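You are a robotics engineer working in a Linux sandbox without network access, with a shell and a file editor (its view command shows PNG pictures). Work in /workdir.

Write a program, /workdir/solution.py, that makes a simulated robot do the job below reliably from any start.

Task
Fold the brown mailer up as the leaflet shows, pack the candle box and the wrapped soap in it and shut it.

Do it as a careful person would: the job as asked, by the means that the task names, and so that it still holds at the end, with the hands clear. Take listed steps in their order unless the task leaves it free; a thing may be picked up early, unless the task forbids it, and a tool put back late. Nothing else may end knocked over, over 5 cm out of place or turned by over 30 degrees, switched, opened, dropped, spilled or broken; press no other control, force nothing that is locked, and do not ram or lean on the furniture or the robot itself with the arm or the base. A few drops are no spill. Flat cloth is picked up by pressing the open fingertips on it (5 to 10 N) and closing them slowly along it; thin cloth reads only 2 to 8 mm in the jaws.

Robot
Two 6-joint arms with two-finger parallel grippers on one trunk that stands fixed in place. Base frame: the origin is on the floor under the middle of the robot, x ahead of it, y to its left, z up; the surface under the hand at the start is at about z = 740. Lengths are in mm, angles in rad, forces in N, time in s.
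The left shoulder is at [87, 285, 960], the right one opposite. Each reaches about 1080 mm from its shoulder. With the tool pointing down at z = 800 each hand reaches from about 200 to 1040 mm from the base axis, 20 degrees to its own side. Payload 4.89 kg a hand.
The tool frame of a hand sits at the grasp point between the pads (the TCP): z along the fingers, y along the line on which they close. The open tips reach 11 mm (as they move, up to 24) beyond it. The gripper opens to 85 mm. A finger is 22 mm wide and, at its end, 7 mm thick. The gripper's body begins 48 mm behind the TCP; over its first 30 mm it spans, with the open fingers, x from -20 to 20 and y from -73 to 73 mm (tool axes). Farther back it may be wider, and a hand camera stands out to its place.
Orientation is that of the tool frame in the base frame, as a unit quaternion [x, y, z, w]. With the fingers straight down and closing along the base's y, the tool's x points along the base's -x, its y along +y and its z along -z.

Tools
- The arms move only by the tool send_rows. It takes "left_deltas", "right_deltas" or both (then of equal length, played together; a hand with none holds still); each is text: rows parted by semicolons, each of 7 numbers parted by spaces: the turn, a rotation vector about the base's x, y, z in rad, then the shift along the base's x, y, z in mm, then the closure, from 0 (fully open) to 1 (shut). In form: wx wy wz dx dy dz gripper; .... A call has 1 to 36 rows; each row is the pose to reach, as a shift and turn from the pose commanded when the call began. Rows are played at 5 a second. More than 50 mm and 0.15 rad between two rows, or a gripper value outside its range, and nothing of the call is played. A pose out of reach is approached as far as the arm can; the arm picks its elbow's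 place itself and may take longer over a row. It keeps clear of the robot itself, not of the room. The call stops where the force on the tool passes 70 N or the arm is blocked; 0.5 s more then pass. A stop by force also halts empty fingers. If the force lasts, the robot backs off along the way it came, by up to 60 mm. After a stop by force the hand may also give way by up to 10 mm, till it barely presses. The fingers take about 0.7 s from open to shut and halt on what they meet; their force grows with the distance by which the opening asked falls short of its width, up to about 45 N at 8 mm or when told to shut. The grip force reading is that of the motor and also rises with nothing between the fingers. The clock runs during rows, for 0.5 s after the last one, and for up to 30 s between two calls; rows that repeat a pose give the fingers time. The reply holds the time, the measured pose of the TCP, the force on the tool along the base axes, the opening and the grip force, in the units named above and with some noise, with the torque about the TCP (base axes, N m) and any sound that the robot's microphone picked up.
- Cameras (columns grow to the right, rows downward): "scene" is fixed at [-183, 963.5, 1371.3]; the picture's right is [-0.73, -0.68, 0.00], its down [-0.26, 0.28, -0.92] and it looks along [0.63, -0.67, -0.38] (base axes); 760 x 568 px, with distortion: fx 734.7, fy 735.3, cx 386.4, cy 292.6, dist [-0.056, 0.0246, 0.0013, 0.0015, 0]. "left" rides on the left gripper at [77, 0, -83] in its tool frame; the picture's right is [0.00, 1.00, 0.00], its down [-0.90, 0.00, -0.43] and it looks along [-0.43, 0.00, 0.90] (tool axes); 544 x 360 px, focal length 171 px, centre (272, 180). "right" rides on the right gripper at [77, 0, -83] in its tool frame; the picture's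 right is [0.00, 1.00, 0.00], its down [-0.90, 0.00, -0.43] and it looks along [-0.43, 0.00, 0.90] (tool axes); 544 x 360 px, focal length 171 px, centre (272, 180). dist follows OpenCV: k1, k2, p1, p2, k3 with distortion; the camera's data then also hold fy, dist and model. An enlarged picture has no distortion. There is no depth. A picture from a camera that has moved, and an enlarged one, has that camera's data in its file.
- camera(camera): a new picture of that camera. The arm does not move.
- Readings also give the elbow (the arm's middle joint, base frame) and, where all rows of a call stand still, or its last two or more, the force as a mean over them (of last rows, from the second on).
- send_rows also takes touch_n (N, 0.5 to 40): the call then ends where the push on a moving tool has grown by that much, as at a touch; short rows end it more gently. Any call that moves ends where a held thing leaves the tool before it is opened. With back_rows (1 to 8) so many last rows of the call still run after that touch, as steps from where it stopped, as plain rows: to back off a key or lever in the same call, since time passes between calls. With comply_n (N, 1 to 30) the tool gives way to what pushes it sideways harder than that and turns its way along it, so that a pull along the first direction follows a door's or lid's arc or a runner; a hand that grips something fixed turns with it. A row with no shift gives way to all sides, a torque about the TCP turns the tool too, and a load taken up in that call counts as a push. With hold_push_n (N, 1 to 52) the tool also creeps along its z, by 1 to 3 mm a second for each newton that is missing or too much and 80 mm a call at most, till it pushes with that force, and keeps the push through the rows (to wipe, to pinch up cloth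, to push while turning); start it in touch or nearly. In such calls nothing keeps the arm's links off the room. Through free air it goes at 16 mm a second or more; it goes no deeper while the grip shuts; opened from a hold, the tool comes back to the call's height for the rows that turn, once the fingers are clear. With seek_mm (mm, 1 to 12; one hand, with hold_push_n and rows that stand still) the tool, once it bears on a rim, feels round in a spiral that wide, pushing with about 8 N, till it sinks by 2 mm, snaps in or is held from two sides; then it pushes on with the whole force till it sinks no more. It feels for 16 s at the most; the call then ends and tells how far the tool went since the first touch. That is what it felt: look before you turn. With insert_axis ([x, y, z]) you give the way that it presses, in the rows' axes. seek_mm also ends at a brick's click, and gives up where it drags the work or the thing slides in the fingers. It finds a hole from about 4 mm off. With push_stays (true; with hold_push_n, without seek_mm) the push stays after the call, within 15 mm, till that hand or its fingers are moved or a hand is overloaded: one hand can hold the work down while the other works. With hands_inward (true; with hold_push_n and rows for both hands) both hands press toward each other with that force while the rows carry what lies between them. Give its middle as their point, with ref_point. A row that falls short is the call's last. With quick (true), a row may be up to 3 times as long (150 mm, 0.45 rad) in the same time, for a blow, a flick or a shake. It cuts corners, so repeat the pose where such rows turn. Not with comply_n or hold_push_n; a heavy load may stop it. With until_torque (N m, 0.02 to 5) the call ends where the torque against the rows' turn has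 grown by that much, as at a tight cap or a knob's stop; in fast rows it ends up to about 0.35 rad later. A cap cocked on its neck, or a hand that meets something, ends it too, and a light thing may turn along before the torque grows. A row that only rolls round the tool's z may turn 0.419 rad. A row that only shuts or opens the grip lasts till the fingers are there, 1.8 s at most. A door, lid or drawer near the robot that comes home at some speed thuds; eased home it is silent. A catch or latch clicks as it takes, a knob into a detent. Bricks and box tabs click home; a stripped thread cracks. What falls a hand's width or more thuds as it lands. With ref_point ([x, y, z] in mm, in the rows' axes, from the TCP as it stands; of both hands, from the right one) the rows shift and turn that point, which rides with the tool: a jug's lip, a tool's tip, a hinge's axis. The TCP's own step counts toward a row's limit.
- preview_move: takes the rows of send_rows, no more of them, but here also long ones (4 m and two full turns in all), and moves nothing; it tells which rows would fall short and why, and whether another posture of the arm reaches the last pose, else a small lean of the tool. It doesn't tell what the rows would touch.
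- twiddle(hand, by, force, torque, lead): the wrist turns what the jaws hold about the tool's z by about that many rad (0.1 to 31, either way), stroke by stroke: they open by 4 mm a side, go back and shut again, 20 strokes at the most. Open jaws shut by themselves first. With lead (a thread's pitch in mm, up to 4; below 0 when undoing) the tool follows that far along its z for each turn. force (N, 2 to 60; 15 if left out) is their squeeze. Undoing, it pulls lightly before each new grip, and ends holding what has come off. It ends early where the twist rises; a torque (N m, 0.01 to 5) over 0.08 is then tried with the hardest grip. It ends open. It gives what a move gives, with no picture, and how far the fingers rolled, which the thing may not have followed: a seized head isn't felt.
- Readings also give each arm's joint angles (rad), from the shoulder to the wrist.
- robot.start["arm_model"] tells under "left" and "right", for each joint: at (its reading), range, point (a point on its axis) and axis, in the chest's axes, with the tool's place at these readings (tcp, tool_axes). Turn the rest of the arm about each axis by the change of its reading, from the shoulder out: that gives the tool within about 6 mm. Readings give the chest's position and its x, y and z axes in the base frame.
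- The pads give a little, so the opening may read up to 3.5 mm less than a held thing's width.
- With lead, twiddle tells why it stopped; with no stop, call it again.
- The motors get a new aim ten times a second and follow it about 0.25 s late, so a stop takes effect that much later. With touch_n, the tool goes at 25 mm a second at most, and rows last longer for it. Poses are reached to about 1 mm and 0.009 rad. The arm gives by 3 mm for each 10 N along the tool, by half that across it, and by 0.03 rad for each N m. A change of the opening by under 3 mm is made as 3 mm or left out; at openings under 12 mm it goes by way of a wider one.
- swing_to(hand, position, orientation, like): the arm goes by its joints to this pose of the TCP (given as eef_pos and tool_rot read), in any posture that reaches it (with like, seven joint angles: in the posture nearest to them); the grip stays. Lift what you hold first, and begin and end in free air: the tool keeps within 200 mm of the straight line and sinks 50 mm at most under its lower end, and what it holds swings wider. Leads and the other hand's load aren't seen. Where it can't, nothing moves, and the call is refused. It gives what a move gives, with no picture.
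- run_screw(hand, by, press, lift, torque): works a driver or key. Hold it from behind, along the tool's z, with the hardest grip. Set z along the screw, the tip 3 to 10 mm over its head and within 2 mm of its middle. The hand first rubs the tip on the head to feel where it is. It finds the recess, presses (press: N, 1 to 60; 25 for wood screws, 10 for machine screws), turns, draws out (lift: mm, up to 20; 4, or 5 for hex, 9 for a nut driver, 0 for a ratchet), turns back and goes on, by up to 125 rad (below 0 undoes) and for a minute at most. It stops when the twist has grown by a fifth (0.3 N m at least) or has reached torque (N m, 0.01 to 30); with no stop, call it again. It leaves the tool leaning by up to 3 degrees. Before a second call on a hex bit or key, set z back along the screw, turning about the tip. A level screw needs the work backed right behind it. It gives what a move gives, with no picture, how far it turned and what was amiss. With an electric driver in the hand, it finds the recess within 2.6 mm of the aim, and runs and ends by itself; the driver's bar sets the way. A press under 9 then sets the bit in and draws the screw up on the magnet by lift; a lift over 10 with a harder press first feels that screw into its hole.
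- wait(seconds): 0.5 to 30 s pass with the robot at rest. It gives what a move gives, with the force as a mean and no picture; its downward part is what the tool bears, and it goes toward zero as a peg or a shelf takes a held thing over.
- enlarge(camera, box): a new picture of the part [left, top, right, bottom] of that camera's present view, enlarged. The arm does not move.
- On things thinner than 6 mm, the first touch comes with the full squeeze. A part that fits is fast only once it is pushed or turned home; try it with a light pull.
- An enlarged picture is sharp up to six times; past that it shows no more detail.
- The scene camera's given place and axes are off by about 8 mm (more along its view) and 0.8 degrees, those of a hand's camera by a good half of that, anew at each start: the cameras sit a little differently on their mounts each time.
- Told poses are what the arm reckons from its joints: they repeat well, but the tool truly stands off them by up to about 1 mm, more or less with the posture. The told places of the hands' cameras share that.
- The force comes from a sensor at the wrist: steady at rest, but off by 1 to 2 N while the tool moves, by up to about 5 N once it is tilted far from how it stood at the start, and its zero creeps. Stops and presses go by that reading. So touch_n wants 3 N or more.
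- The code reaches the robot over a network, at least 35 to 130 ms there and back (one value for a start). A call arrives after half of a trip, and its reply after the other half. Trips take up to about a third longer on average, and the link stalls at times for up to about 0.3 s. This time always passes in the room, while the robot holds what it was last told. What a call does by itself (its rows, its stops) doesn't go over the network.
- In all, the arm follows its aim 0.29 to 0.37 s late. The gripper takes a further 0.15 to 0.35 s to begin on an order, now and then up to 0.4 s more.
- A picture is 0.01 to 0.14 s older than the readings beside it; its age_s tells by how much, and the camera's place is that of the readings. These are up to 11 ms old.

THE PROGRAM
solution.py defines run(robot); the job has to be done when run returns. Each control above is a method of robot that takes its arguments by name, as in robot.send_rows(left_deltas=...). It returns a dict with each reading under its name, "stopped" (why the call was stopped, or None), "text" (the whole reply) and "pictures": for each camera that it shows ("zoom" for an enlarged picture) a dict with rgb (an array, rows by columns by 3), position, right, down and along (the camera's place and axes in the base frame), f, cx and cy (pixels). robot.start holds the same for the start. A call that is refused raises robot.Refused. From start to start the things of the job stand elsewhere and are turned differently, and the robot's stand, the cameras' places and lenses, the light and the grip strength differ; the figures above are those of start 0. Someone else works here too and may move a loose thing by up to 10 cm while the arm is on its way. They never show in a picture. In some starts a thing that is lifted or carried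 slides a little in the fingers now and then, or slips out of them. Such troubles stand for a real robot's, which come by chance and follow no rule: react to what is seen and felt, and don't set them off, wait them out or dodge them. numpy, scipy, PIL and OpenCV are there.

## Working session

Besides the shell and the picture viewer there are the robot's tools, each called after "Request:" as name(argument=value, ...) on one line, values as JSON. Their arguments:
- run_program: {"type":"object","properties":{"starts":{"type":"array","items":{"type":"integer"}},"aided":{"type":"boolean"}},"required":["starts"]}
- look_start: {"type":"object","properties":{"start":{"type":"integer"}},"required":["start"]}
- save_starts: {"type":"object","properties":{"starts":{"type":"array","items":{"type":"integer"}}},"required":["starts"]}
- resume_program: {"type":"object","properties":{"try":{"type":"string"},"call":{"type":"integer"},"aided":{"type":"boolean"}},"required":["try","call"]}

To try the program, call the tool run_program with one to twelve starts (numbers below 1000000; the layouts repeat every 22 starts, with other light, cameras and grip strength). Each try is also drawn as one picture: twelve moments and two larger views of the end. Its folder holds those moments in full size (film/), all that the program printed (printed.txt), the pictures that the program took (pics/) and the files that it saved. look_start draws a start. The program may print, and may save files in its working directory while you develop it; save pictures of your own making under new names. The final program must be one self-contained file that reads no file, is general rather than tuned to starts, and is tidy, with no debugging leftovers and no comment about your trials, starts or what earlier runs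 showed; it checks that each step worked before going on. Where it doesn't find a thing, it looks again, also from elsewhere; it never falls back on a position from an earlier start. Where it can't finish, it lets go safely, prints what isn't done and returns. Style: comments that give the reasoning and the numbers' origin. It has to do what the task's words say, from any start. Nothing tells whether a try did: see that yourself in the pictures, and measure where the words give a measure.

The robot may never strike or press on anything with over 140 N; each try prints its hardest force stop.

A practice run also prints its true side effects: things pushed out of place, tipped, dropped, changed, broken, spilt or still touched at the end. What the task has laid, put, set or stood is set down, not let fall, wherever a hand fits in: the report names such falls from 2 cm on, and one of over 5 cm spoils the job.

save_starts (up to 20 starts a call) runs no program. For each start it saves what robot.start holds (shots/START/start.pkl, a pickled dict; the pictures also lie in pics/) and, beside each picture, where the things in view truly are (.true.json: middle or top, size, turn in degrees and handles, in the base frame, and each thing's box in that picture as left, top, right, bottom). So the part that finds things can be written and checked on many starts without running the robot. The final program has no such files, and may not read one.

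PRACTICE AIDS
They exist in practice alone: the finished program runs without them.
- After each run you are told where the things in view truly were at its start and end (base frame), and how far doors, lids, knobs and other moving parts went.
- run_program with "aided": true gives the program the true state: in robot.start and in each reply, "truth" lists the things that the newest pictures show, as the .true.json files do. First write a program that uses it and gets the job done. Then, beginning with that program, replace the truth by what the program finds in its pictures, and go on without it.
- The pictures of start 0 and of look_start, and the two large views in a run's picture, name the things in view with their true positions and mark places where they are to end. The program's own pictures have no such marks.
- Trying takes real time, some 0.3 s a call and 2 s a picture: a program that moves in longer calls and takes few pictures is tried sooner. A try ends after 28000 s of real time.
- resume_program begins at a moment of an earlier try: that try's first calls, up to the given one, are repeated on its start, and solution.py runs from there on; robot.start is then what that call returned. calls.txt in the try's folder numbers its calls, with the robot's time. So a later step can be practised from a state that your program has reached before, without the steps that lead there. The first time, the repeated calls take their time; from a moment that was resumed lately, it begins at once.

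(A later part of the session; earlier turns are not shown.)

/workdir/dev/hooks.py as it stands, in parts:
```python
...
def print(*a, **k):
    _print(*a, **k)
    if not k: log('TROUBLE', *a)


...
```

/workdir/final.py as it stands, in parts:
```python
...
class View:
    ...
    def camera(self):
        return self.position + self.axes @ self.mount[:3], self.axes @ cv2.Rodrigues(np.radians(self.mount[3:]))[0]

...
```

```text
start 2217: the program ran to its end; ended at 803 s after 296 calls; force stops 0; side effects: none; picture: runs/076_start2217/film.png
truly, at the start (base frame, mm): brown mailer middle [724.0, -54.0, 741.0], turned -119.0 degrees; candle box middle [767.0, 314.0, 749.0], turned 67.0 degrees; brown mailer inside top [728.0, -56.0, 743.0], turned -119.0 degrees; wrapped soap middle [691.0, -358.0, 750.0], turned -14.0 degrees; brown mailer left front ear middle [709.0, 106.0, 741.0], turned to -0.0 degrees (shut 90.0, open 0.0); brown mailer right inner wall middle [622.0, -237.0, 741.0], turned to 0.0 degrees (shut 90.0, open 0.0); brown mailer front wall middle [643.0, -9.0, 741.0], turned to 0.0 degrees (shut 90.0, open 0.0); brown mailer right wall top middle [639.0, -207.0, 741.0], turned to 0.0 degrees (shut 90.0, open 0.0); brown mailer right back ear middle [740.0, -215.0, 741.0], turned to 0.0 degrees (shut 90.0, open 0.0); brown mailer right outer wall middle [656.0, -177.0, 741.0], turned to 0.0 degrees (shut 90.0, open 0.0); brown mailer right lid wing middle [827.0, -250.0, 741.0], turned to 0.0 degrees (shut 90.0, open 0.0); brown mailer left outer wall middle [793.0, 68.0, 741.0], turned to 0.0 degrees (shut 90.0, open 0.0); brown mailer left wall top middle [810.0, 98.0, 741.0], turned to 0.0 degrees (shut 90.0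, open 0.0); brown mailer left inner wall middle [826.0, 128.0, 741.0], turned to 0.0 degrees (shut 90.0, open 0.0); brown mailer right front ear middle [580.0, -125.0, 741.0], turned to -0.0 degrees (shut 90.0, open 0.0); brown mailer back wall middle [806.0, -100.0, 741.0], turned to -0.0 degrees (shut 90.0, open 0.0)
truly, at the end (base frame, mm): brown mailer right wall top middle [679.0, -107.0, 804.0], turned to 93.6 degrees (shut 90.0, open 0.0); brown mailer left wall top middle [678.0, 103.0, 804.0], turned to 93.7 degrees (shut 90.0, open 0.0); brown mailer right outer wall middle [679.0, -110.0, 773.0], turned to 89.6 degrees (shut 90.0, open 0.0); brown mailer left outer wall middle [678.0, 107.0, 773.0], turned to 89.6 degrees (shut 90.0, open 0.0); brown mailer right lid wing middle [679.0, -99.0, 779.0], turned to 90.1 degrees (shut 90.0, open 0.0); brown mailer right inner wall middle [679.0, -103.0, 773.0], turned to 85.8 degrees (shut 90.0, open 0.0); brown mailer left lid wing middle [678.0, 94.0, 779.0], turned to 93.1 degrees (shut 90.0, open 0.0); brown mailer left inner wall middle [678.0, 100.0, 773.0], turned to 85.6 degrees (shut 90.0, open 0.0); brown mailer lid middle [679.0, -2.0, 803.0], turned to 90.4 degrees (shut 90.0, open 0.0); brown mailer tuck flap middle [619.0, -2.0, 773.0], turned to 89.2 degrees (shut 90.0, open 0.0); brown mailer front wall middle [616.0, -2.0, 773.0], turned to 89.2 degrees (shut 90.0, open 0.0); brown mailer back wall middle [739.0, -1.0, 773.0], turned to 91.2 degrees (shut 90.0, open 0.0)
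truly, parts that move: brown mailer left front ear turns from 90 (shut) to 0 (open) degrees: -0 at the start, -14.3 to 161.6 on the way, 89.5 at the end; brown mailer right inner wall turns from 90 (shut) to 0 (open) degrees: 0 at the start, 0 to 106.6 on the way, 85.8 at the end; brown mailer front wall turns from 90 (shut) to 0 (open) degrees: 0 at the start, 0 to 144.3 on the way, 89.2 at the end; brown mailer right wall top turns from 90 (shut) to 0 (open) degrees: 0 at the start, -0.1 to 98.1 on the way, 93.6 at the end; brown mailer right back ear turns from 90 (shut) to 0 (open) degrees: 0 at the start, -17.5 to 162 on the way, 89.6 at the end; brown mailer right outer wall turns from 90 (shut) to 0 (open) degrees: 0 at the start, 0 to 90.4 on the way, 89.6 at the end; brown mailer right lid wing turns from 90 (shut) to 0 (open) degrees: 0 at the start, -1.5 to 170.1 on the way, 90.1 at the end; brown mailer left outer wall turns from 90 (shut) to 0 (open) degrees: 0 at the start, 0 to 90.4 on the way, 89.6 at the end
The mailer is folded, packed and shut.

start 2218: the program ran to its end; ended at 911 s after 358 calls; force stops 0; side effects: none; picture: runs/076_start2218/film.png
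truly, at the start (base frame, mm): brown mailer middle [754.0, -55.0, 741.0], turned 27.0 degrees; candle box middle [704.0, 380.0, 749.0], turned 57.0 degrees; brown mailer inside top [752.0, -51.0, 743.0], turned 27.0 degrees; wrapped soap middle [782.0, -321.0, 750.0], turned 27.0 degrees; brown mailer tuck flap middle [631.0, 188.0, 741.0], turned to -0.0 degrees (shut 90.0, open 0.0); brown mailer lid middle [671.0, 110.0, 741.0], turned to -0.0 degrees (shut 90.0, open 0.0); brown mailer left lid wing middle [563.0, 56.0, 741.0], turned to 0.0 degrees (shut 90.0, open 0.0); brown mailer right lid wing middle [777.0, 165.0, 741.0], turned to 0.0 degrees (shut 90.0, open 0.0); brown mailer back wall middle [712.0, 28.0, 741.0], turned to -0.0 degrees (shut 90.0, open 0.0); brown mailer left front ear middle [678.0, -196.0, 741.0], turned to -0.0 degrees (shut 90.0, open 0.0); brown mailer left back ear middle [595.0, -33.0, 741.0], turned to 0.0 degrees (shut 90.0, open 0.0); brown mailer right back ear middle [831.0, 87.0, 741.0], turned to 0.0 degrees (shut 90.0, open 0.0); brown mailer front wall middle [796.0, -137.0, 741.0], turned to 0.0 degrees (shut 90.0, open 0.0); brown mailer left wall top middle [598.0, -134.0, 741.0], turned to 0.0 degrees (shut 90.0, open 0.0); brown mailer left inner wall middle [568.0, -150.0, 741.0], turned to 0.0 degrees (shut 90.0, open 0.0); brown mailer left outer wall middle [629.0, -118.0, 741.0], turned to 0.0 degrees (shut 90.0, open 0.0)
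truly, at the end (base frame, mm): brown mailer middle [686.0, -1.0, 741.0], turned -92.0 degrees; brown mailer right wall top middle [683.0, -106.0, 804.0], turned to 93.5 degrees (shut 90.0, open 0.0); brown mailer left wall top middle [689.0, 104.0, 804.0], turned to 93.7 degrees (shut 90.0, open 0.0); brown mailer right outer wall middle [683.0, -109.0, 773.0], turned to 89.6 degrees (shut 90.0, open 0.0); brown mailer left outer wall middle [689.0, 108.0, 773.0], turned to 89.6 degrees (shut 90.0, open 0.0); brown mailer right lid wing middle [684.0, -98.0, 779.0], turned to 89.8 degrees (shut 90.0, open 0.0); brown mailer right inner wall middle [683.0, -102.0, 773.0], turned to 85.9 degrees (shut 90.0, open 0.0); brown mailer left lid wing middle [689.0, 96.0, 779.0], turned to 89.4 degrees (shut 90.0, open 0.0); brown mailer left inner wall middle [689.0, 101.0, 773.0], turned to 85.7 degrees (shut 90.0, open 0.0); brown mailer lid middle [686.0, -1.0, 802.0], turned to 90.9 degrees (shut 90.0, open 0.0); brown mailer front wall middle [624.0, 1.0, 773.0], turned to 89.2 degrees (shut 90.0, open 0.0); brown mailer tuck flap middle [627.0, 1.0, 772.0], turned to 88.7 degrees (shut 90.0, open 0.0); stamp tin lid middle [1015.0, -500.0, 778.0], turned -90.0 degrees
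truly, parts that move: brown mailer tuck flap turns from 90 (shut) to 0 (open) degrees: -0 at the start, -0 to 123 on the way, 88.7 at the end; brown mailer lid turns from 90 (shut) to 0 (open) degrees: -0 at the start, -7.7 to 91 on the way, 90.9 at the end; brown mailer left lid wing turns from 90 (shut) to 0 (open) degrees: 0 at the start, 0 to 169.9 on the way, 89.4 at the end; brown mailer right lid wing turns from 90 (shut) to 0 (open) degrees: 0 at the start, -1.5 to 170.2 on the way, 89.8 at the end; brown mailer back wall turns from 90 (shut) to 0 (open) degrees: -0 at the start, -0 to 145.1 on the way, 91.2 at the end; brown mailer left front ear turns from 90 (shut) to 0 (open) degrees: -0 at the start, -12.5 to 161.1 on the way, 89.5 at the end; brown mailer left back ear turns from 90 (shut) to 0 (open) degrees: 0 at the start, -17.2 to 161.5 on the way, 89.6 at the end; brown mailer right back ear turns from 90 (shut) to 0 (open) degrees: 0 at the start, -17.2 to 160.2 on the way, 89.6 at the end
Trying to roll and latch the right wall: the tabs have not clicked home.
Trying to roll and latch the right wall: the tabs have not clicked home.
The mailer is folded, packed and shut.

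start 2219: the program ran to its end; ended at 814 s after 306 calls; force stops 0; side effects: none; picture: runs/076_start2219/film.png
truly, at the start (base frame, mm): brown mailer middle [737.0, -8.0, 741.0], turned -115.0 degrees; candle box middle [812.0, 371.0, 749.0], turned 121.0 degrees; brown mailer inside top [741.0, -10.0, 743.0], turned -115.0 degrees; wrapped soap middle [885.0, -399.0, 750.0], turned 42.0 degrees; brown mailer left front ear middle [710.0, 150.0, 741.0], turned to -0.0 degrees (shut 90.0, open 0.0); brown mailer left inner wall middle [826.0, 181.0, 741.0], turned to 0.0 degrees (shut 90.0, open 0.0); brown mailer left wall top middle [811.0, 150.0, 741.0], turned to 0.0 degrees (shut 90.0, open 0.0); brown mailer front wall middle [653.0, 31.0, 741.0], turned to 0.0 degrees (shut 90.0, open 0.0); brown mailer left outer wall middle [796.0, 118.0, 741.0], turned to 0.0 degrees (shut 90.0, open 0.0)
truly, at the end (base frame, mm): brown mailer right wall top middle [677.0, -96.0, 804.0], turned to 93.5 degrees (shut 90.0, open 0.0); brown mailer left wall top middle [670.0, 115.0, 804.0], turned to 93.7 degrees (shut 90.0, open 0.0); brown mailer right outer wall middle [677.0, -99.0, 773.0], turned to 89.6 degrees (shut 90.0, open 0.0); brown mailer left outer wall middle [670.0, 118.0, 773.0], turned to 89.6 degrees (shut 90.0, open 0.0); brown mailer right lid wing middle [677.0, -87.0, 780.0], turned to 91.6 degrees (shut 90.0, open 0.0); brown mailer right inner wall middle [677.0, -92.0, 773.0], turned to 85.9 degrees (shut 90.0, open 0.0); brown mailer left lid wing middle [671.0, 106.0, 780.0], turned to 91.6 degrees (shut 90.0, open 0.0); brown mailer left inner wall middle [670.0, 111.0, 773.0], turned to 85.6 degrees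 (shut 90.0, open 0.0); brown mailer lid middle [674.0, 10.0, 803.0], turned to 90.2 degrees (shut 90.0, open 0.0); brown mailer tuck flap middle [615.0, 8.0, 773.0], turned to 89.4 degrees (shut 90.0, open 0.0); brown mailer front wall middle [612.0, 8.0, 773.0], turned to 89.1 degrees (shut 90.0, open 0.0); brown mailer back wall middle [734.0, 11.0, 773.0], turned to 91.2 degrees (shut 90.0, open 0.0)
truly, parts that move: brown mailer left front ear turns from 90 (shut) to 0 (open) degrees: -0 at the start, -12.4 to 162.3 on the way, 89.5 at the end; brown mailer left inner wall turns from 90 (shut) to 0 (open) degrees: 0 at the start, 0 to 109.2 on the way, 85.6 at the end; brown mailer left wall top turns from 90 (shut) to 0 (open) degrees: 0 at the start, -0.3 to 98.7 on the way, 93.7 at the end; brown mailer front wall turns from 90 (shut) to 0 (open) degrees: 0 at the start, 0 to 143.6 on the way, 89.1 at the end; brown mailer left outer wall turns from 90 (shut) to 0 (open) degrees: 0 at the start, 0 to 90.4 on the way, 89.6 at the end; brown mailer right wall top turns from 90 (shut) to 0 (open) degrees: 0 at the start, -0.1 to 94.9 on the way, 93.5 at the end; brown mailer right inner wall turns from 90 (shut) to 0 (open) degrees: 0 at the start, 0 to 110.4 on the way, 85.9 at the end; brown mailer right outer wall turns from 90 (shut) to 0 (open) degrees: 0 at the start, 0 to 90.5 on the way, 89.6 at the end
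Trying to fold the back wall: the fold has not taken.
The mailer is folded, packed and shut.

start 2220: the program ran to its end; ended at 840 s after 307 calls; force stops 0; side effects: none; picture: runs/076_start2220/film.png
truly, at the start (base frame, mm): brown mailer middle [638.0, 19.0, 741.0], turned 30.0 degrees; candle box middle [597.0, 497.0, 749.0], turned -63.0 degrees; brown mailer inside top [636.0, 22.0, 743.0], turned 30.0 degrees; wrapped soap middle [580.0, -265.0, 750.0], turned -45.0 degrees; brown mailer left front ear middle [570.0, -127.0, 741.0], turned to -0.0 degrees (shut 90.0, open 0.0); brown mailer left outer wall middle [517.0, -51.0, 741.0], turned to -0.0 degrees (shut 90.0, open 0.0); brown mailer left wall top middle [487.0, -69.0, 741.0], turned to 0.0 degrees (shut 90.0, open 0.0); brown mailer front wall middle [685.0, -62.0, 741.0], turned to 0.0 degrees (shut 90.0, open 0.0); brown mailer left inner wall middle [457.0, -86.0, 741.0], turned to 0.0 degrees (shut 90.0, open 0.0); brown mailer left back ear middle [478.0, 32.0, 741.0], turned to 0.0 degrees (shut 90.0, open 0.0); brown mailer back wall middle [592.0, 99.0, 741.0], turned to -0.0 degrees (shut 90.0, open 0.0); brown mailer right lid wing middle [650.0, 239.0, 741.0], turned to 0.0 degrees (shut 90.0, open 0.0); brown mailer right front ear middle [799.0, 6.0, 741.0], turned to -0.0 degrees (shut 90.0, open 0.0); brown mailer right back ear middle [707.0, 164.0, 741.0], turned to 0.0 degrees (shut 90.0, open 0.0); brown mailer lid middle [546.0, 178.0, 741.0], turned to -0.0 degrees (shut 90.0, open 0.0); brown mailer right outer wall middle [760.0, 89.0, 741.0], turned to 0.0 degrees (shut 90.0, open 0.0)
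truly, at the end (base frame, mm): brown mailer right wall top middle [630.0, -108.0, 804.0], turned to 93.8 degrees (shut 90.0, open 0.0); brown mailer left wall top middle [630.0, 103.0, 804.0], turned to 93.7 degrees (shut 90.0, open 0.0); brown mailer right outer wall middle [630.0, -111.0, 773.0], turned to 89.6 degrees (shut 90.0, open 0.0); brown mailer left outer wall middle [630.0, 106.0, 773.0], turned to 89.6 degrees (shut 90.0, open 0.0); brown mailer right lid wing middle [631.0, -100.0, 779.0], turned to 89.9 degrees (shut 90.0, open 0.0); brown mailer right inner wall middle [630.0, -104.0, 773.0], turned to 85.6 degrees (shut 90.0, open 0.0); brown mailer left lid wing middle [630.0, 94.0, 779.0], turned to 91.4 degrees (shut 90.0, open 0.0); brown mailer left inner wall middle [630.0, 99.0, 773.0], turned to 85.6 degrees (shut 90.0, open 0.0); brown mailer lid middle [631.0, -3.0, 802.0], turned to 91.0 degrees (shut 90.0, open 0.0); brown mailer front wall middle [568.0, -3.0, 773.0], turned to 89.2 degrees (shut 90.0, open 0.0); brown mailer tuck flap middle [571.0, -3.0, 772.0], turned to 88.6 degrees (shut 90.0, open 0.0); stamp tin lid middle [915.0, -500.0, 778.0], turned -90.0 degrees; stamp tin middle [915.0, -500.0, 760.0], turned -90.0 degrees
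truly, parts that move: brown mailer left front ear turns from 90 (shut) to 0 (open) degrees: -0 at the start, -12.3 to 160.3 on the way, 89.5 at the end; brown mailer left outer wall turns from 90 (shut) to 0 (open) degrees: -0 at the start, -0.2 to 90.4 on the way, 89.6 at the end; brown mailer left wall top turns from 90 (shut) to 0 (open) degrees: 0 at the start, -0.3 to 99.2 on the way, 93.7 at the end; brown mailer front wall turns from 90 (shut) to 0 (open) degrees: 0 at the start, 0 to 143.7 on the way, 89.2 at the end; brown mailer left inner wall turns from 90 (shut) to 0 (open) degrees: 0 at the start, 0 to 108.3 on the way, 85.6 at the end; brown mailer left back ear turns from 90 (shut) to 0 (open) degrees: 0 at the start, -14.1 to 161.3 on the way, 89.6 at the end; brown mailer back wall turns from 90 (shut) to 0 (open) degrees: -0 at the start, -0 to 143.9 on the way, 91.2 at the end; brown mailer right lid wing turns from 90 (shut) to 0 (open) degrees: 0 at the start, -1.5 to 170.4 on the way, 89.9 at the end
Trying to fold the back wall: the fold has not taken.
The mailer is folded, packed and shut.

start 2221: the program ran to its end; ended at 762 s after 278 calls; force stops 0; side effects: none; picture: runs/076_start2221/film.png
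truly, at the start (base frame, mm): brown mailer middle [665.0, -72.0, 741.0], turned -105.0 degrees; candle box middle [722.0, 259.0, 749.0], turned -45.0 degrees; brown mailer inside top [669.0, -73.0, 743.0], turned -105.0 degrees; wrapped soap middle [735.0, -425.0, 750.0], turned 142.0 degrees; brown mailer right inner wall middle [610.0, -274.0, 741.0], turned to 0.0 degrees (shut 90.0, open 0.0); brown mailer right wall top middle [619.0, -241.0, 741.0], turned to 0.0 degrees (shut 90.0, open 0.0); brown mailer right outer wall middle [628.0, -207.0, 741.0], turned to 0.0 degrees (shut 90.0, open 0.0); brown mailer right front ear middle [541.0, -176.0, 741.0], turned to -0.0 degrees (shut 90.0, open 0.0); brown mailer left front ear middle [612.0, 80.0, 741.0], turned to -0.0 degrees (shut 90.0, open 0.0); brown mailer right back ear middle [718.0, -224.0, 741.0], turned to 0.0 degrees (shut 90.0, open 0.0); brown mailer left inner wall middle [721.0, 129.0, 741.0], turned to 0.0 degrees (shut 90.0, open 0.0); brown mailer left wall top middle [711.0, 96.0, 741.0], turned to 0.0 degrees (shut 90.0, open 0.0); brown mailer left outer wall middle [702.0, 63.0, 741.0], turned to 0.0 degrees (shut 90.0, open 0.0); brown mailer front wall middle [576.0, -48.0, 741.0], turned to 0.0 degrees (shut 90.0, open 0.0); brown mailer back wall middle [755.0, -97.0, 741.0], turned to -0.0 degrees (shut 90.0, open 0.0); brown mailer right lid wing middle [812.0, -238.0, 741.0], turned to 0.0 degrees (shut 90.0, open 0.0)
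truly, at the end (base frame, mm): brown mailer right wall top middle [679.0, -106.0, 804.0], turned to 93.5 degrees (shut 90.0, open 0.0); brown mailer left wall top middle [677.0, 104.0, 804.0], turned to 93.7 degrees (shut 90.0, open 0.0); brown mailer right outer wall middle [679.0, -110.0, 773.0], turned to 89.6 degrees (shut 90.0, open 0.0); brown mailer left outer wall middle [677.0, 107.0, 773.0], turned to 89.6 degrees (shut 90.0, open 0.0); brown mailer right lid wing middle [678.0, -98.0, 779.0], turned to 90.9 degrees (shut 90.0, open 0.0); brown mailer right inner wall middle [679.0, -103.0, 773.0], turned to 85.9 degrees (shut 90.0, open 0.0); brown mailer left lid wing middle [677.0, 94.0, 779.0], turned to 93.5 degrees (shut 90.0, open 0.0); brown mailer left inner wall middle [677.0, 100.0, 773.0], turned to 85.7 degrees (shut 90.0, open 0.0); brown mailer lid middle [678.0, -1.0, 803.0], turned to 90.4 degrees (shut 90.0, open 0.0); brown mailer tuck flap middle [619.0, -2.0, 773.0], turned to 89.2 degrees (shut 90.0, open 0.0); brown mailer front wall middle [616.0, -2.0, 773.0], turned to 89.2 degrees (shut 90.0, open 0.0); brown mailer back wall middle [739.0, -1.0, 773.0], turned to 91.1 degrees (shut 90.0, open 0.0)
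truly, parts that move: brown mailer right inner wall turns from 90 (shut) to 0 (open) degrees: 0 at the start, 0 to 108.6 on the way, 85.9 at the end; brown mailer right wall top turns from 90 (shut) to 0 (open) degrees: 0 at the start, -0.2 to 98.2 on the way, 93.5 at the end; brown mailer right outer wall turns from 90 (shut) to 0 (open) degrees: 0 at the start, 0 to 90.4 on the way, 89.6 at the end; brown mailer right front ear turns from 90 (shut) to 0 (open) degrees: -0 at the start, -13 to 160.8 on the way, 89.5 at the end; brown mailer left front ear turns from 90 (shut) to 0 (open) degrees: -0 at the start, -13 to 162.1 on the way, 89.5 at the end; brown mailer right back ear turns from 90 (shut) to 0 (open) degrees: 0 at the start, -18.6 to 161.9 on the way, 89.6 at the end; brown mailer left inner wall turns from 90 (shut) to 0 (open) degrees: 0 at the start, 0 to 108.1 on the way, 85.7 at the end; brown mailer left wall top turns from 90 (shut) to 0 (open) degrees: 0 at the start, -0.3 to 98.3 on the way, 93.7 at the end
The mailer is folded, packed and shut.
```

View /workdir/runs/076_start2214/film.png

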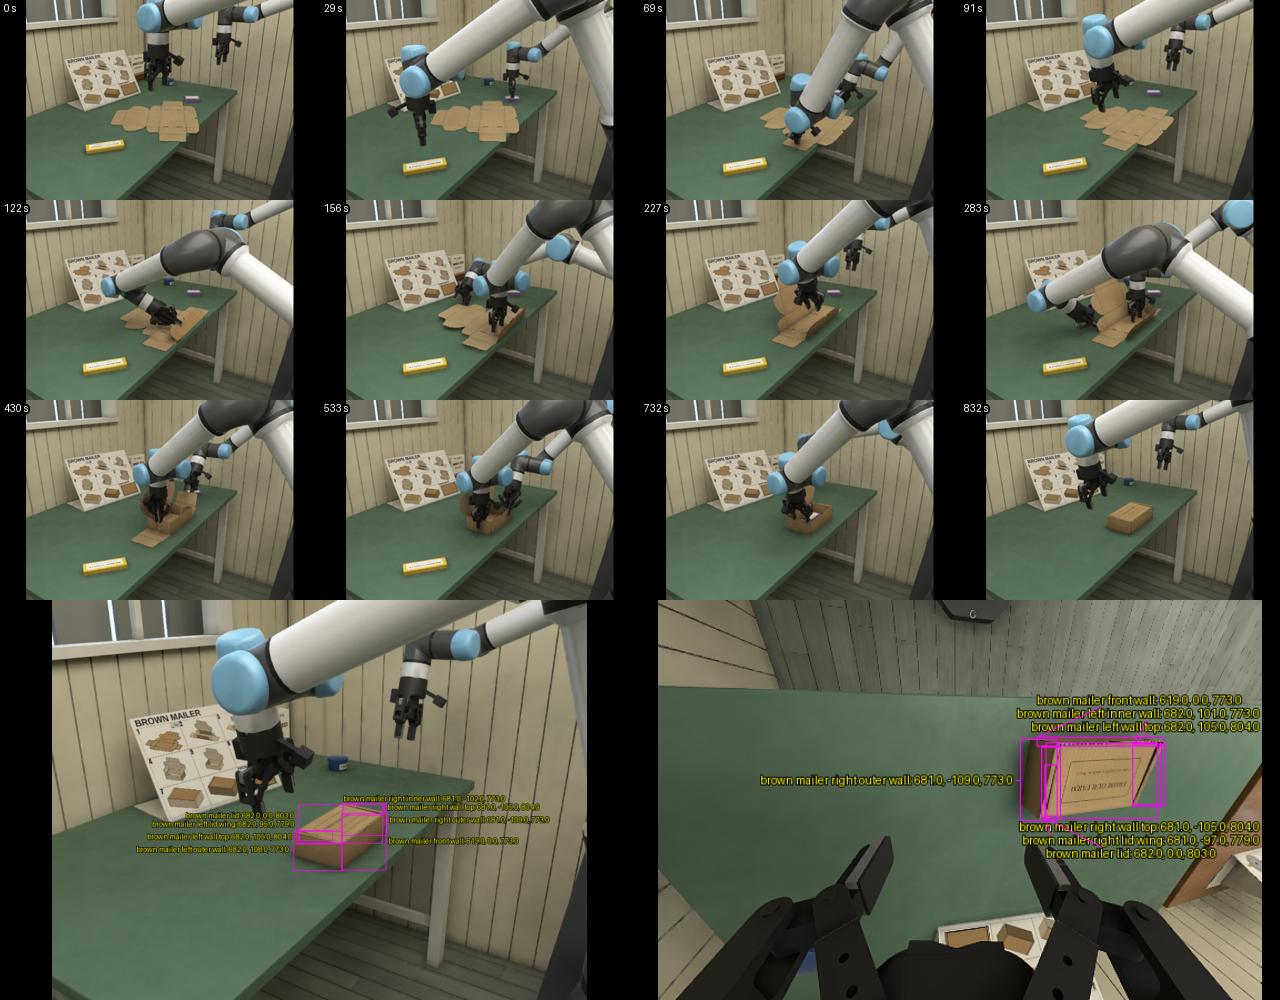

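```bash
cd /workdir; for s in 2213 2219 2220; do echo $s; awk '{printf "%s:%s%s ", $1,$2,($4=="camera"?"c":"")}' runs/076_start$s/calls.txt | cut -d' ' -f30-125 | fold -w 200; echo; done; sed -n '/STEP 3/,/STEP 4/p' runs/064_start2206/log.txt | cut -c1-190
```

```text
2213
30:56.8 31:56.9c 32:57.0c 33:62.0 34:62.1c 35:62.2c 36:67.6 37:67.7c 38:67.8c 39:70.3 40:70.4c 41:70.6c 42:72.7 43:72.8c 44:72.9c 45:77.4 46:80.1 47:84.2 48:86.9 49:90.4 50:92.2 51:93.3 52:94.6 53:97.
7 54:103.4 55:107.1 56:110.0 57:111.1 58:114.4 59:114.5c 60:114.7c 61:119.4 62:121.3 63:122.4 64:124.4 65:127.1 66:128.8 67:130.6 68:132.7 69:133.9 70:137.7 71:140.3 72:146.7 73:150.6 74:151.9 75:153.
1 76:154.3 77:158.1 78:160.8 79:165.3 80:168.4 81:172.5 82:176.4 83:180.9 84:182.2 85:183.5 86:187.7 87:187.8c 88:187.9c 89:194.9 90:196.8 91:197.9 92:202.1 93:203.8 94:205.6 95:208.3 96:209.4 97:213.
7 98:216.4 99:222.8 100:226.7 101:227.9 102:229.0 103:230.3 104:234.0 105:236.7 106:241.2 107:244.3 108:248.4 109:252.3 110:256.8 111:258.1 112:259.4 113:262.8 114:262.9c 115:263.0c 116:269.2 117:272.
9 118:274.9 119:275.9 120:278.1 121:280.6 122:281.7 123:285.8 124:285.9c 125:286.1c

2219
30:53.6c 31:53.7c 32:55.9 33:57.1 34:59.4 35:62.7 36:64.9 37:66.6 38:66.7c 39:66.8c 40:68.7 41:68.8c 42:68.8c 43:73.6 44:73.6c 45:73.7c 46:79.0 47:79.1c 48:79.2c 49:81.7 50:81.7c 51:81.8c 52:84.1 53:8
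4.2c 54:84.3c 55:88.8 56:91.5 57:95.5 58:98.2 59:101.7 60:103.4 61:104.5 62:105.8 63:108.8 64:114.5 65:118.2 66:120.7 67:121.7 68:125.0 69:125.1c 70:125.2c 71:130.5 72:132.3 73:133.4 74:135.4 75:138.4
 76:140.1 77:141.8 78:144.1 79:145.1 80:148.8 81:152.1 82:158.4 83:162.3 84:163.7 85:164.7 86:166.0 87:169.7 88:172.3 89:176.8 90:179.9 91:184.0 92:187.8 93:192.3 94:193.6 95:194.9 96:199.2 97:199.3c 
98:199.3c 99:207.7 100:209.6 101:210.6 102:214.7 103:216.4 104:218.1 105:221.0 106:222.0 107:225.7 108:229.0 109:234.5 110:239.2 111:240.6 112:241.6 113:242.9 114:246.6 115:249.2 116:253.7 117:256.8 1
18:260.8 119:264.7 120:270.1 121:271.4 122:272.6 123:276.8 124:276.8c 125:276.9c

2220
30:61.0 31:63.1 32:65.4 33:70.9 34:73.2 35:75.6 36:75.6c 37:75.7c 38:79.0 39:80.2 40:82.5 41:85.8 42:88.0 43:89.7 44:89.8c 45:90.0c 46:92.1 47:92.1c 48:92.2c 49:97.2 50:97.2c 51:97.3c 52:102.6 53:102.
7c 54:102.8c 55:105.3 56:105.3c 57:105.4c 58:107.3 59:107.4c 60:107.5c 61:112.0 62:114.7 63:118.7 64:121.4 65:124.9 66:126.6 67:127.8 68:129.0 69:132.1 70:137.8 71:141.4 72:144.3 73:145.5 74:148.8 75:
148.8c 76:148.9c 77:153.4 78:155.3 79:156.4 80:160.5 81:162.1 82:163.8 83:166.1 84:167.2 85:171.4 86:174.1 87:179.6 88:183.4 89:184.6 90:185.7 91:186.9 92:190.6 93:193.3 94:199.2 95:202.3 96:206.4 97:
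210.2 98:214.7 99:216.0 100:217.4 101:220.7 102:220.7c 103:220.8c 104:230.0 105:233.5 106:236.1 107:240.6 108:243.7 109:247.8 110:251.6 111:256.1 112:257.4 113:258.6 114:261.9 115:262.0c 116:262.0c 11
7:266.6 118:270.8 119:273.6 120:274.6 121:276.9 122:280.7 123:281.7 124:285.0 125:285.1c

STEP 3 fold the back wall from call 70 t=131
  grip_front:5 #71 l[-45 -66 38] F[-1 0 -2] w60 g0 (-0) d[-0 -2 0] 
  grip_front:6 #72 l[-45 -62 39] F[-0 2 1] w3 g53 (-0) d[-1 -2 0] F=90
  grip_front:8 #73 l[-45 -62 39] F[-2 1 5] w3 g53 (0) d[-1 -2 -1] 
  raise_lid:6 #74 l[-54 -62 69] F[-0 1 -2] w3 g53 | r[97 283 40] F[-2 -1 2] w85 g0 d[-4 -2 0] F=87 Lo=2 Lt=2
  raise_lid:8 #75 r[42 268 39] F[-1 -1 2] w85 g0 (-2) d[-4 -2 0] 
  raise_lid:9 #76 l[-45 -61 39] F[2 1 4] w3 g53 (1) d[-2 0 0] F=92 B=2
  let_go:2 #77 l[-46 -61 40] F[-0 1 -2] w40 g0 (1) d[-3 0 0] F=75
  let_go:3 #78 l[-83 -62 116] F[0 1 -2] w40 g0 (1) d[-3 0 1] 
  hold_down:1 #79 l[-50 -18 6] F[0 0 -1] w71 g0 (2) d[-4 0 1] 
  bear_down:2 #80 l[-50 -18 2] F[-4 -9 34] w71 g15 (1) d[-4 1 1] L=2
  raise_lid:12 #81 r[33 45 240] F[-1 -0 2] w85 g0 (33) d[-4 2 2] B=93 L=10
  raise_lid:13 #82 r[32 231 153] F[-1 -2 2] w85 g0 (33) d[-4 2 2] B=41
      >> stopped in row 3 (left hand): the held thing left the tool; the commanded pose is now the measured one
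  let_up:2 #84 l[-50 -18 22] F[1 1 -1] w69 g0 (2) d[-4 2 2] 
  let_up:3 #85 l[-50 -18 121] F[0 0 -1] w69 g0 (2) d[-5 2 2] 
  hold_down:1 #86 l[-205 0 11] F[-0 1 -2] w84 g0 (2) d[-5 2 2] 
  bear_down:2 #87 l[-205 1 6] F[2 -3 34] w86 g10 (2) d[-5 2 2] 
  fold_back:9 #88 r[58 11 201] F[-1 -2 3] w0 g46 (32) d[-5 2 2] L=7 B=105
  fold_back:10 #89 r[60 -2 197] F[-0 -1 2] w0 g46 (32) d[-5 2 2] B=108
  fold_back:13 #90 r[30 44 50] F[-0 -0 4] w0 g46 (31) d[-5 2 2] B=124
  fold_back:14 #91 r[31 24 37] F[-2 10 20] w0 g46 (32) d[-5 0 2] B=146 Lbe=-18 Rbe=-18
  fold_back:15 #92 r[220 120 152] F[-1 -1 0] w0 g46 (32) d[-5 0 2] Lbe=-7 Rbe=-7 B=78
  let_up:2 #93 l[-205 -0 13] F[-1 1 -2] w84 g0 (1) d[-5 0 2] 
  let_up:3 #94 l[-205 1 126] F[-1 1 -2] w84 g0 (1) d[-5 0 2] 
  look:7 #95 r[290 -30 209] F[-0 -1 0] w85 g0 | l[-291 -29 210] F[0 1 -2] w84 g0 d[-5 0 2] 
  LOOK look 633.7 3.0 -88.1 err 1.7 -1.0 -0.1 B=79/78 F=75/75 L=-1/1 Rbe=-7/-7 Lbe=-8/-7 Rfe=-1/-1 Lfe=-5/-1
STEP 4 fold the right ears from call 97 t=204
```

```bash
cd /workdir; cat > solution.py <<'EOF'
def run(robot):
    keep = ('time', 'left_eef', 'left_ft', 'left_grip', 'right_eef', 'right_ft', 'right_grip_w', 'stop', 'heard')
    o = robot.start
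    print(' | '.join(l for l in o['text'].split('\n') if l.startswith(keep)))
    robot.camera(camera='scene'); robot.camera(camera='left'); robot.camera(camera='right')
EOF
```

```text
(no output)
```

Request:
resume_program(try="076_start2213", call=64)

```text
start 2213: the program ran to its end; ended at 125 s after 3 calls; force stops 0; side effects: none; picture: runs/077_start2213/film.png
truly, at the start (base frame, mm): brown mailer middle [646.0, -84.0, 741.0], turned -110.0 degrees; candle box middle [817.0, 97.0, 749.0], turned 101.0 degrees; brown mailer inside top [649.0, -85.0, 743.0], turned -110.0 degrees; wrapped soap middle [666.0, -493.0, 750.0], turned 69.0 degrees; brown mailer left front ear middle [604.0, 72.0, 741.0], turned to -0.0 degrees (shut 90.0, open 0.0); brown mailer right inner wall middle [575.0, -281.0, 741.0], turned to 0.0 degrees (shut 90.0, open 0.0); brown mailer right wall top middle [587.0, -248.0, 741.0], turned to 0.0 degrees (shut 90.0, open 0.0); brown mailer left wall top middle [705.0, 81.0, 741.0], turned to 0.0 degrees (shut 90.0, open 0.0); brown mailer left outer wall middle [693.0, 48.0, 741.0], turned to 0.0 degrees (shut 90.0, open 0.0); brown mailer left inner wall middle [716.0, 113.0, 741.0], turned to 0.0 degrees (shut 90.0, open 0.0); brown mailer front wall middle [558.0, -52.0, 741.0], turned to 0.0 degrees (shut 90.0, open 0.0); brown mailer right outer wall middle [598.0, -215.0, 741.0], turned to 0.0 degrees (shut 90.0, open 0.0); brown mailer right back ear middle [687.0, -239.0, 741.0], turned to 0.0 degrees (shut 90.0, open 0.0); brown mailer right front ear middle [515.0, -177.0, 741.0], turned to -0.0 degrees (shut 90.0, open 0.0); brown mailer right lid wing middle [780.0, -260.0, 741.0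], turned to 0.0 degrees (shut 90.0, open 0.0); brown mailer left back ear middle [777.0, 10.0, 741.0], turned to 0.0 degrees (shut 90.0, open 0.0)
truly, at the end (base frame, mm): brown mailer middle [594.0, 12.0, 742.0], turned -94.0 degrees; candle box middle [816.0, 428.0, 749.0], turned 101.0 degrees; brown mailer inside top [598.0, 12.0, 743.0], turned -94.0 degrees; wrapped soap middle [666.0, -493.0, 750.0], turned 69.0 degrees; brown mailer front wall middle [525.0, 17.0, 772.0], turned to 75.7 degrees (shut 90.0, open 0.0); brown mailer left front ear middle [532.0, 149.0, 770.0], turned to -3.0 degrees (shut 90.0, open 0.0); brown mailer left outer wall middle [603.0, 152.0, 742.0], turned to 0.1 degrees (shut 90.0, open 0.0); brown mailer left wall top middle [605.0, 187.0, 742.0], turned to 0.5 degrees (shut 90.0, open 0.0); brown mailer left inner wall middle [608.0, 221.0, 742.0], turned to 0.4 degrees (shut 90.0, open 0.0); brown mailer back wall middle [687.0, 6.0, 742.0], turned to -0.0 degrees (shut 90.0, open 0.0); brown mailer right front ear middle [515.0, -115.0, 770.0], turned to -3.0 degrees (shut 90.0, open 0.0); brown mailer right back ear middle [677.0, -126.0, 742.0], turned to 0.8 degrees (shut 90.0, open 0.0); brown mailer right lid wing middle [771.0, -120.0, 742.0], turned to 1.0 degrees (shut 90.0, open 0.0); brown mailer left back ear middle [694.0, 138.0, 742.0], turned to 0.5 degrees (shut 90.0, open 0.0); brown mailer right outer wall middle [585.0, -128.0, 742.0], turned to 0.0 degrees (shut 90.0, open 0.0); brown mailer right inner wall middle [580.0, -197.0, 742.0], turned to 0.7 degrees (shut 90.0, open 0.0)
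truly, parts that move: brown mailer left front ear turns from 90 (shut) to 0 (open) degrees: -0 at the start, -11.9 to -0 on the way, -3 at the end; brown mailer right inner wall turns from 90 (shut) to 0 (open) degrees: 0 at the start, 0 to 0.7 on the way, 0.7 at the end; brown mailer right wall top turns from 90 (shut) to 0 (open) degrees: 0 at the start, -0.2 to 0 on the way, -0 at the end; brown mailer left wall top turns from 90 (shut) to 0 (open) degrees: 0 at the start, -0.1 to 0.5 on the way, 0.5 at the end; brown mailer left outer wall turns from 90 (shut) to 0 (open) degrees: 0 at the start, 0 to 0.1 on the way, 0.1 at the end; brown mailer left inner wall turns from 90 (shut) to 0 (open) degrees: 0 at the start, 0 to 0.4 on the way, 0.4 at the end; brown mailer front wall turns from 90 (shut) to 0 (open) degrees: 0 at the start, 0 to 143.5 on the way, 75.7 at the end; brown mailer right outer wall turns from 90 (shut) to 0 (open) degrees: 0 at the start, 0 to 0 on the way, 0 at the end
time: 124.4 | left_eef_pos: [526.0, 70.4, 830.2] | left_ft_force: [1.3, 0.1, -0.5] | left_grip_width: 0.0 | left_gripper_force: 35.9 | right_eef_pos: [724.0, -199.7, 920.2] | right_ft_force: [-0.2, -0.2, 1.4] | right_grip_width: 82.9 | stopped in row 8 (left hand): the held thing left the tool; the commanded pose is now the measured one
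```

Request:
resume_program(try="076_start2220", call=94)

```text
start 2220: the program ran to its end; ended at 199 s after 3 calls; force stops 0; side effects: farm mailer left inner is still touched; picture: runs/078_start2220/film.png
truly, at the start (base frame, mm): brown mailer middle [638.0, 19.0, 741.0], turned 30.0 degrees; candle box middle [597.0, 497.0, 749.0], turned -63.0 degrees; brown mailer inside top [636.0, 22.0, 743.0], turned 30.0 degrees; wrapped soap middle [580.0, -265.0, 750.0], turned -45.0 degrees; brown mailer left front ear middle [570.0, -127.0, 741.0], turned to -0.0 degrees (shut 90.0, open 0.0); brown mailer left outer wall middle [517.0, -51.0, 741.0], turned to -0.0 degrees (shut 90.0, open 0.0); brown mailer left wall top middle [487.0, -69.0, 741.0], turned to 0.0 degrees (shut 90.0, open 0.0); brown mailer front wall middle [685.0, -62.0, 741.0], turned to 0.0 degrees (shut 90.0, open 0.0); brown mailer left inner wall middle [457.0, -86.0, 741.0], turned to 0.0 degrees (shut 90.0, open 0.0); brown mailer left back ear middle [478.0, 32.0, 741.0], turned to 0.0 degrees (shut 90.0, open 0.0); brown mailer back wall middle [592.0, 99.0, 741.0], turned to -0.0 degrees (shut 90.0, open 0.0); brown mailer right lid wing middle [650.0, 239.0, 741.0], turned to 0.0 degrees (shut 90.0, open 0.0); brown mailer right front ear middle [799.0, 6.0, 741.0], turned to -0.0 degrees (shut 90.0, open 0.0); brown mailer right back ear middle [707.0, 164.0, 741.0], turned to 0.0 degrees (shut 90.0, open 0.0); brown mailer lid middle [546.0, 178.0, 741.0], turned to -0.0 degrees (shut 90.0, open 0.0); brown mailer right outer wall middle [760.0, 89.0, 741.0], turned to 0.0 degrees (shut 90.0, open 0.0)
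truly, at the end (base frame, mm): brown mailer middle [540.0, 0.0, 742.0], turned -85.0 degrees; candle box middle [597.0, 497.0, 749.0], turned -63.0 degrees; brown mailer inside top [544.0, 0.0, 743.0], turned -85.0 degrees; wrapped soap middle [582.0, -401.0, 750.0], turned -46.0 degrees; brown mailer left inner wall middle [522.0, 208.0, 741.0], turned to 0.3 degrees (shut 90.0, open 0.0); brown mailer left wall top middle [525.0, 174.0, 741.0], turned to -0.2 degrees (shut 90.0, open 0.0); brown mailer left outer wall middle [528.0, 139.0, 742.0], turned to -0.2 degrees (shut 90.0, open 0.0); brown mailer left front ear middle [459.0, 126.0, 771.0], turned to -3.1 degrees (shut 90.0, open 0.0); brown mailer left back ear middle [613.0, 139.0, 761.0], turned to 0.4 degrees (shut 90.0, open 0.0); brown mailer left lid wing middle [685.0, 133.0, 822.0], turned to 1.2 degrees (shut 90.0, open 0.0); brown mailer right lid wing middle [706.0, -107.0, 821.0], turned to 0.0 degrees (shut 90.0, open 0.0); brown mailer right front ear middle [481.0, -138.0, 770.0], turned to -3.1 degrees (shut 90.0, open 0.0); brown mailer front wall middle [471.0, -6.0, 772.0], turned to 75.4 degrees (shut 90.0, open 0.0); brown mailer right back ear middle [635.0, -125.0, 761.0], turned to 0.0 degrees (shut 90.0, open 0.0); brown mailer lid middle [695.0, 13.0, 821.0], turned to 0.0 degrees (shut 90.0, open 0.0); brown mailer back wall middle [625.0, 7.0, 762.0], turned to 40.0 degrees (shut 90.0, open 0.0)
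truly, parts that move: brown mailer left front ear turns from 90 (shut) to 0 (open) degrees: -0 at the start, -12.3 to -0 on the way, -3.1 at the end; brown mailer left outer wall turns from 90 (shut) to 0 (open) degrees: -0 at the start, -0.2 to 2.4 on the way, -0.2 at the end; brown mailer left wall top turns from 90 (shut) to 0 (open) degrees: 0 at the start, -0.2 to 1.1 on the way, -0.2 at the end; brown mailer front wall turns from 90 (shut) to 0 (open) degrees: 0 at the start, 0 to 143.7 on the way, 75.4 at the end; brown mailer left inner wall turns from 90 (shut) to 0 (open) degrees: 0 at the start, 0 to 0.9 on the way, 0.3 at the end; brown mailer left back ear turns from 90 (shut) to 0 (open) degrees: 0 at the start, 0 to 0.5 on the way, 0.4 at the end; brown mailer back wall turns from 90 (shut) to 0 (open) degrees: -0 at the start, -0 to 93.3 on the way, 40 at the end; brown mailer right lid wing turns from 90 (shut) to 0 (open) degrees: 0 at the start, 0 to 0 on the way, 0 at the end
time: 199.2 | left_eef_pos: [528.3, 205.3, 756.6] | left_ft_force: [-5.7, -3.0, 32.6] | left_grip_width: 85.6 | left_gripper_force: 6.0 | right_eef_pos: [552.0, -80.2, 956.6] | right_ft_force: [0.9, 1.6, 0.6] | right_grip_width: 0.0
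```

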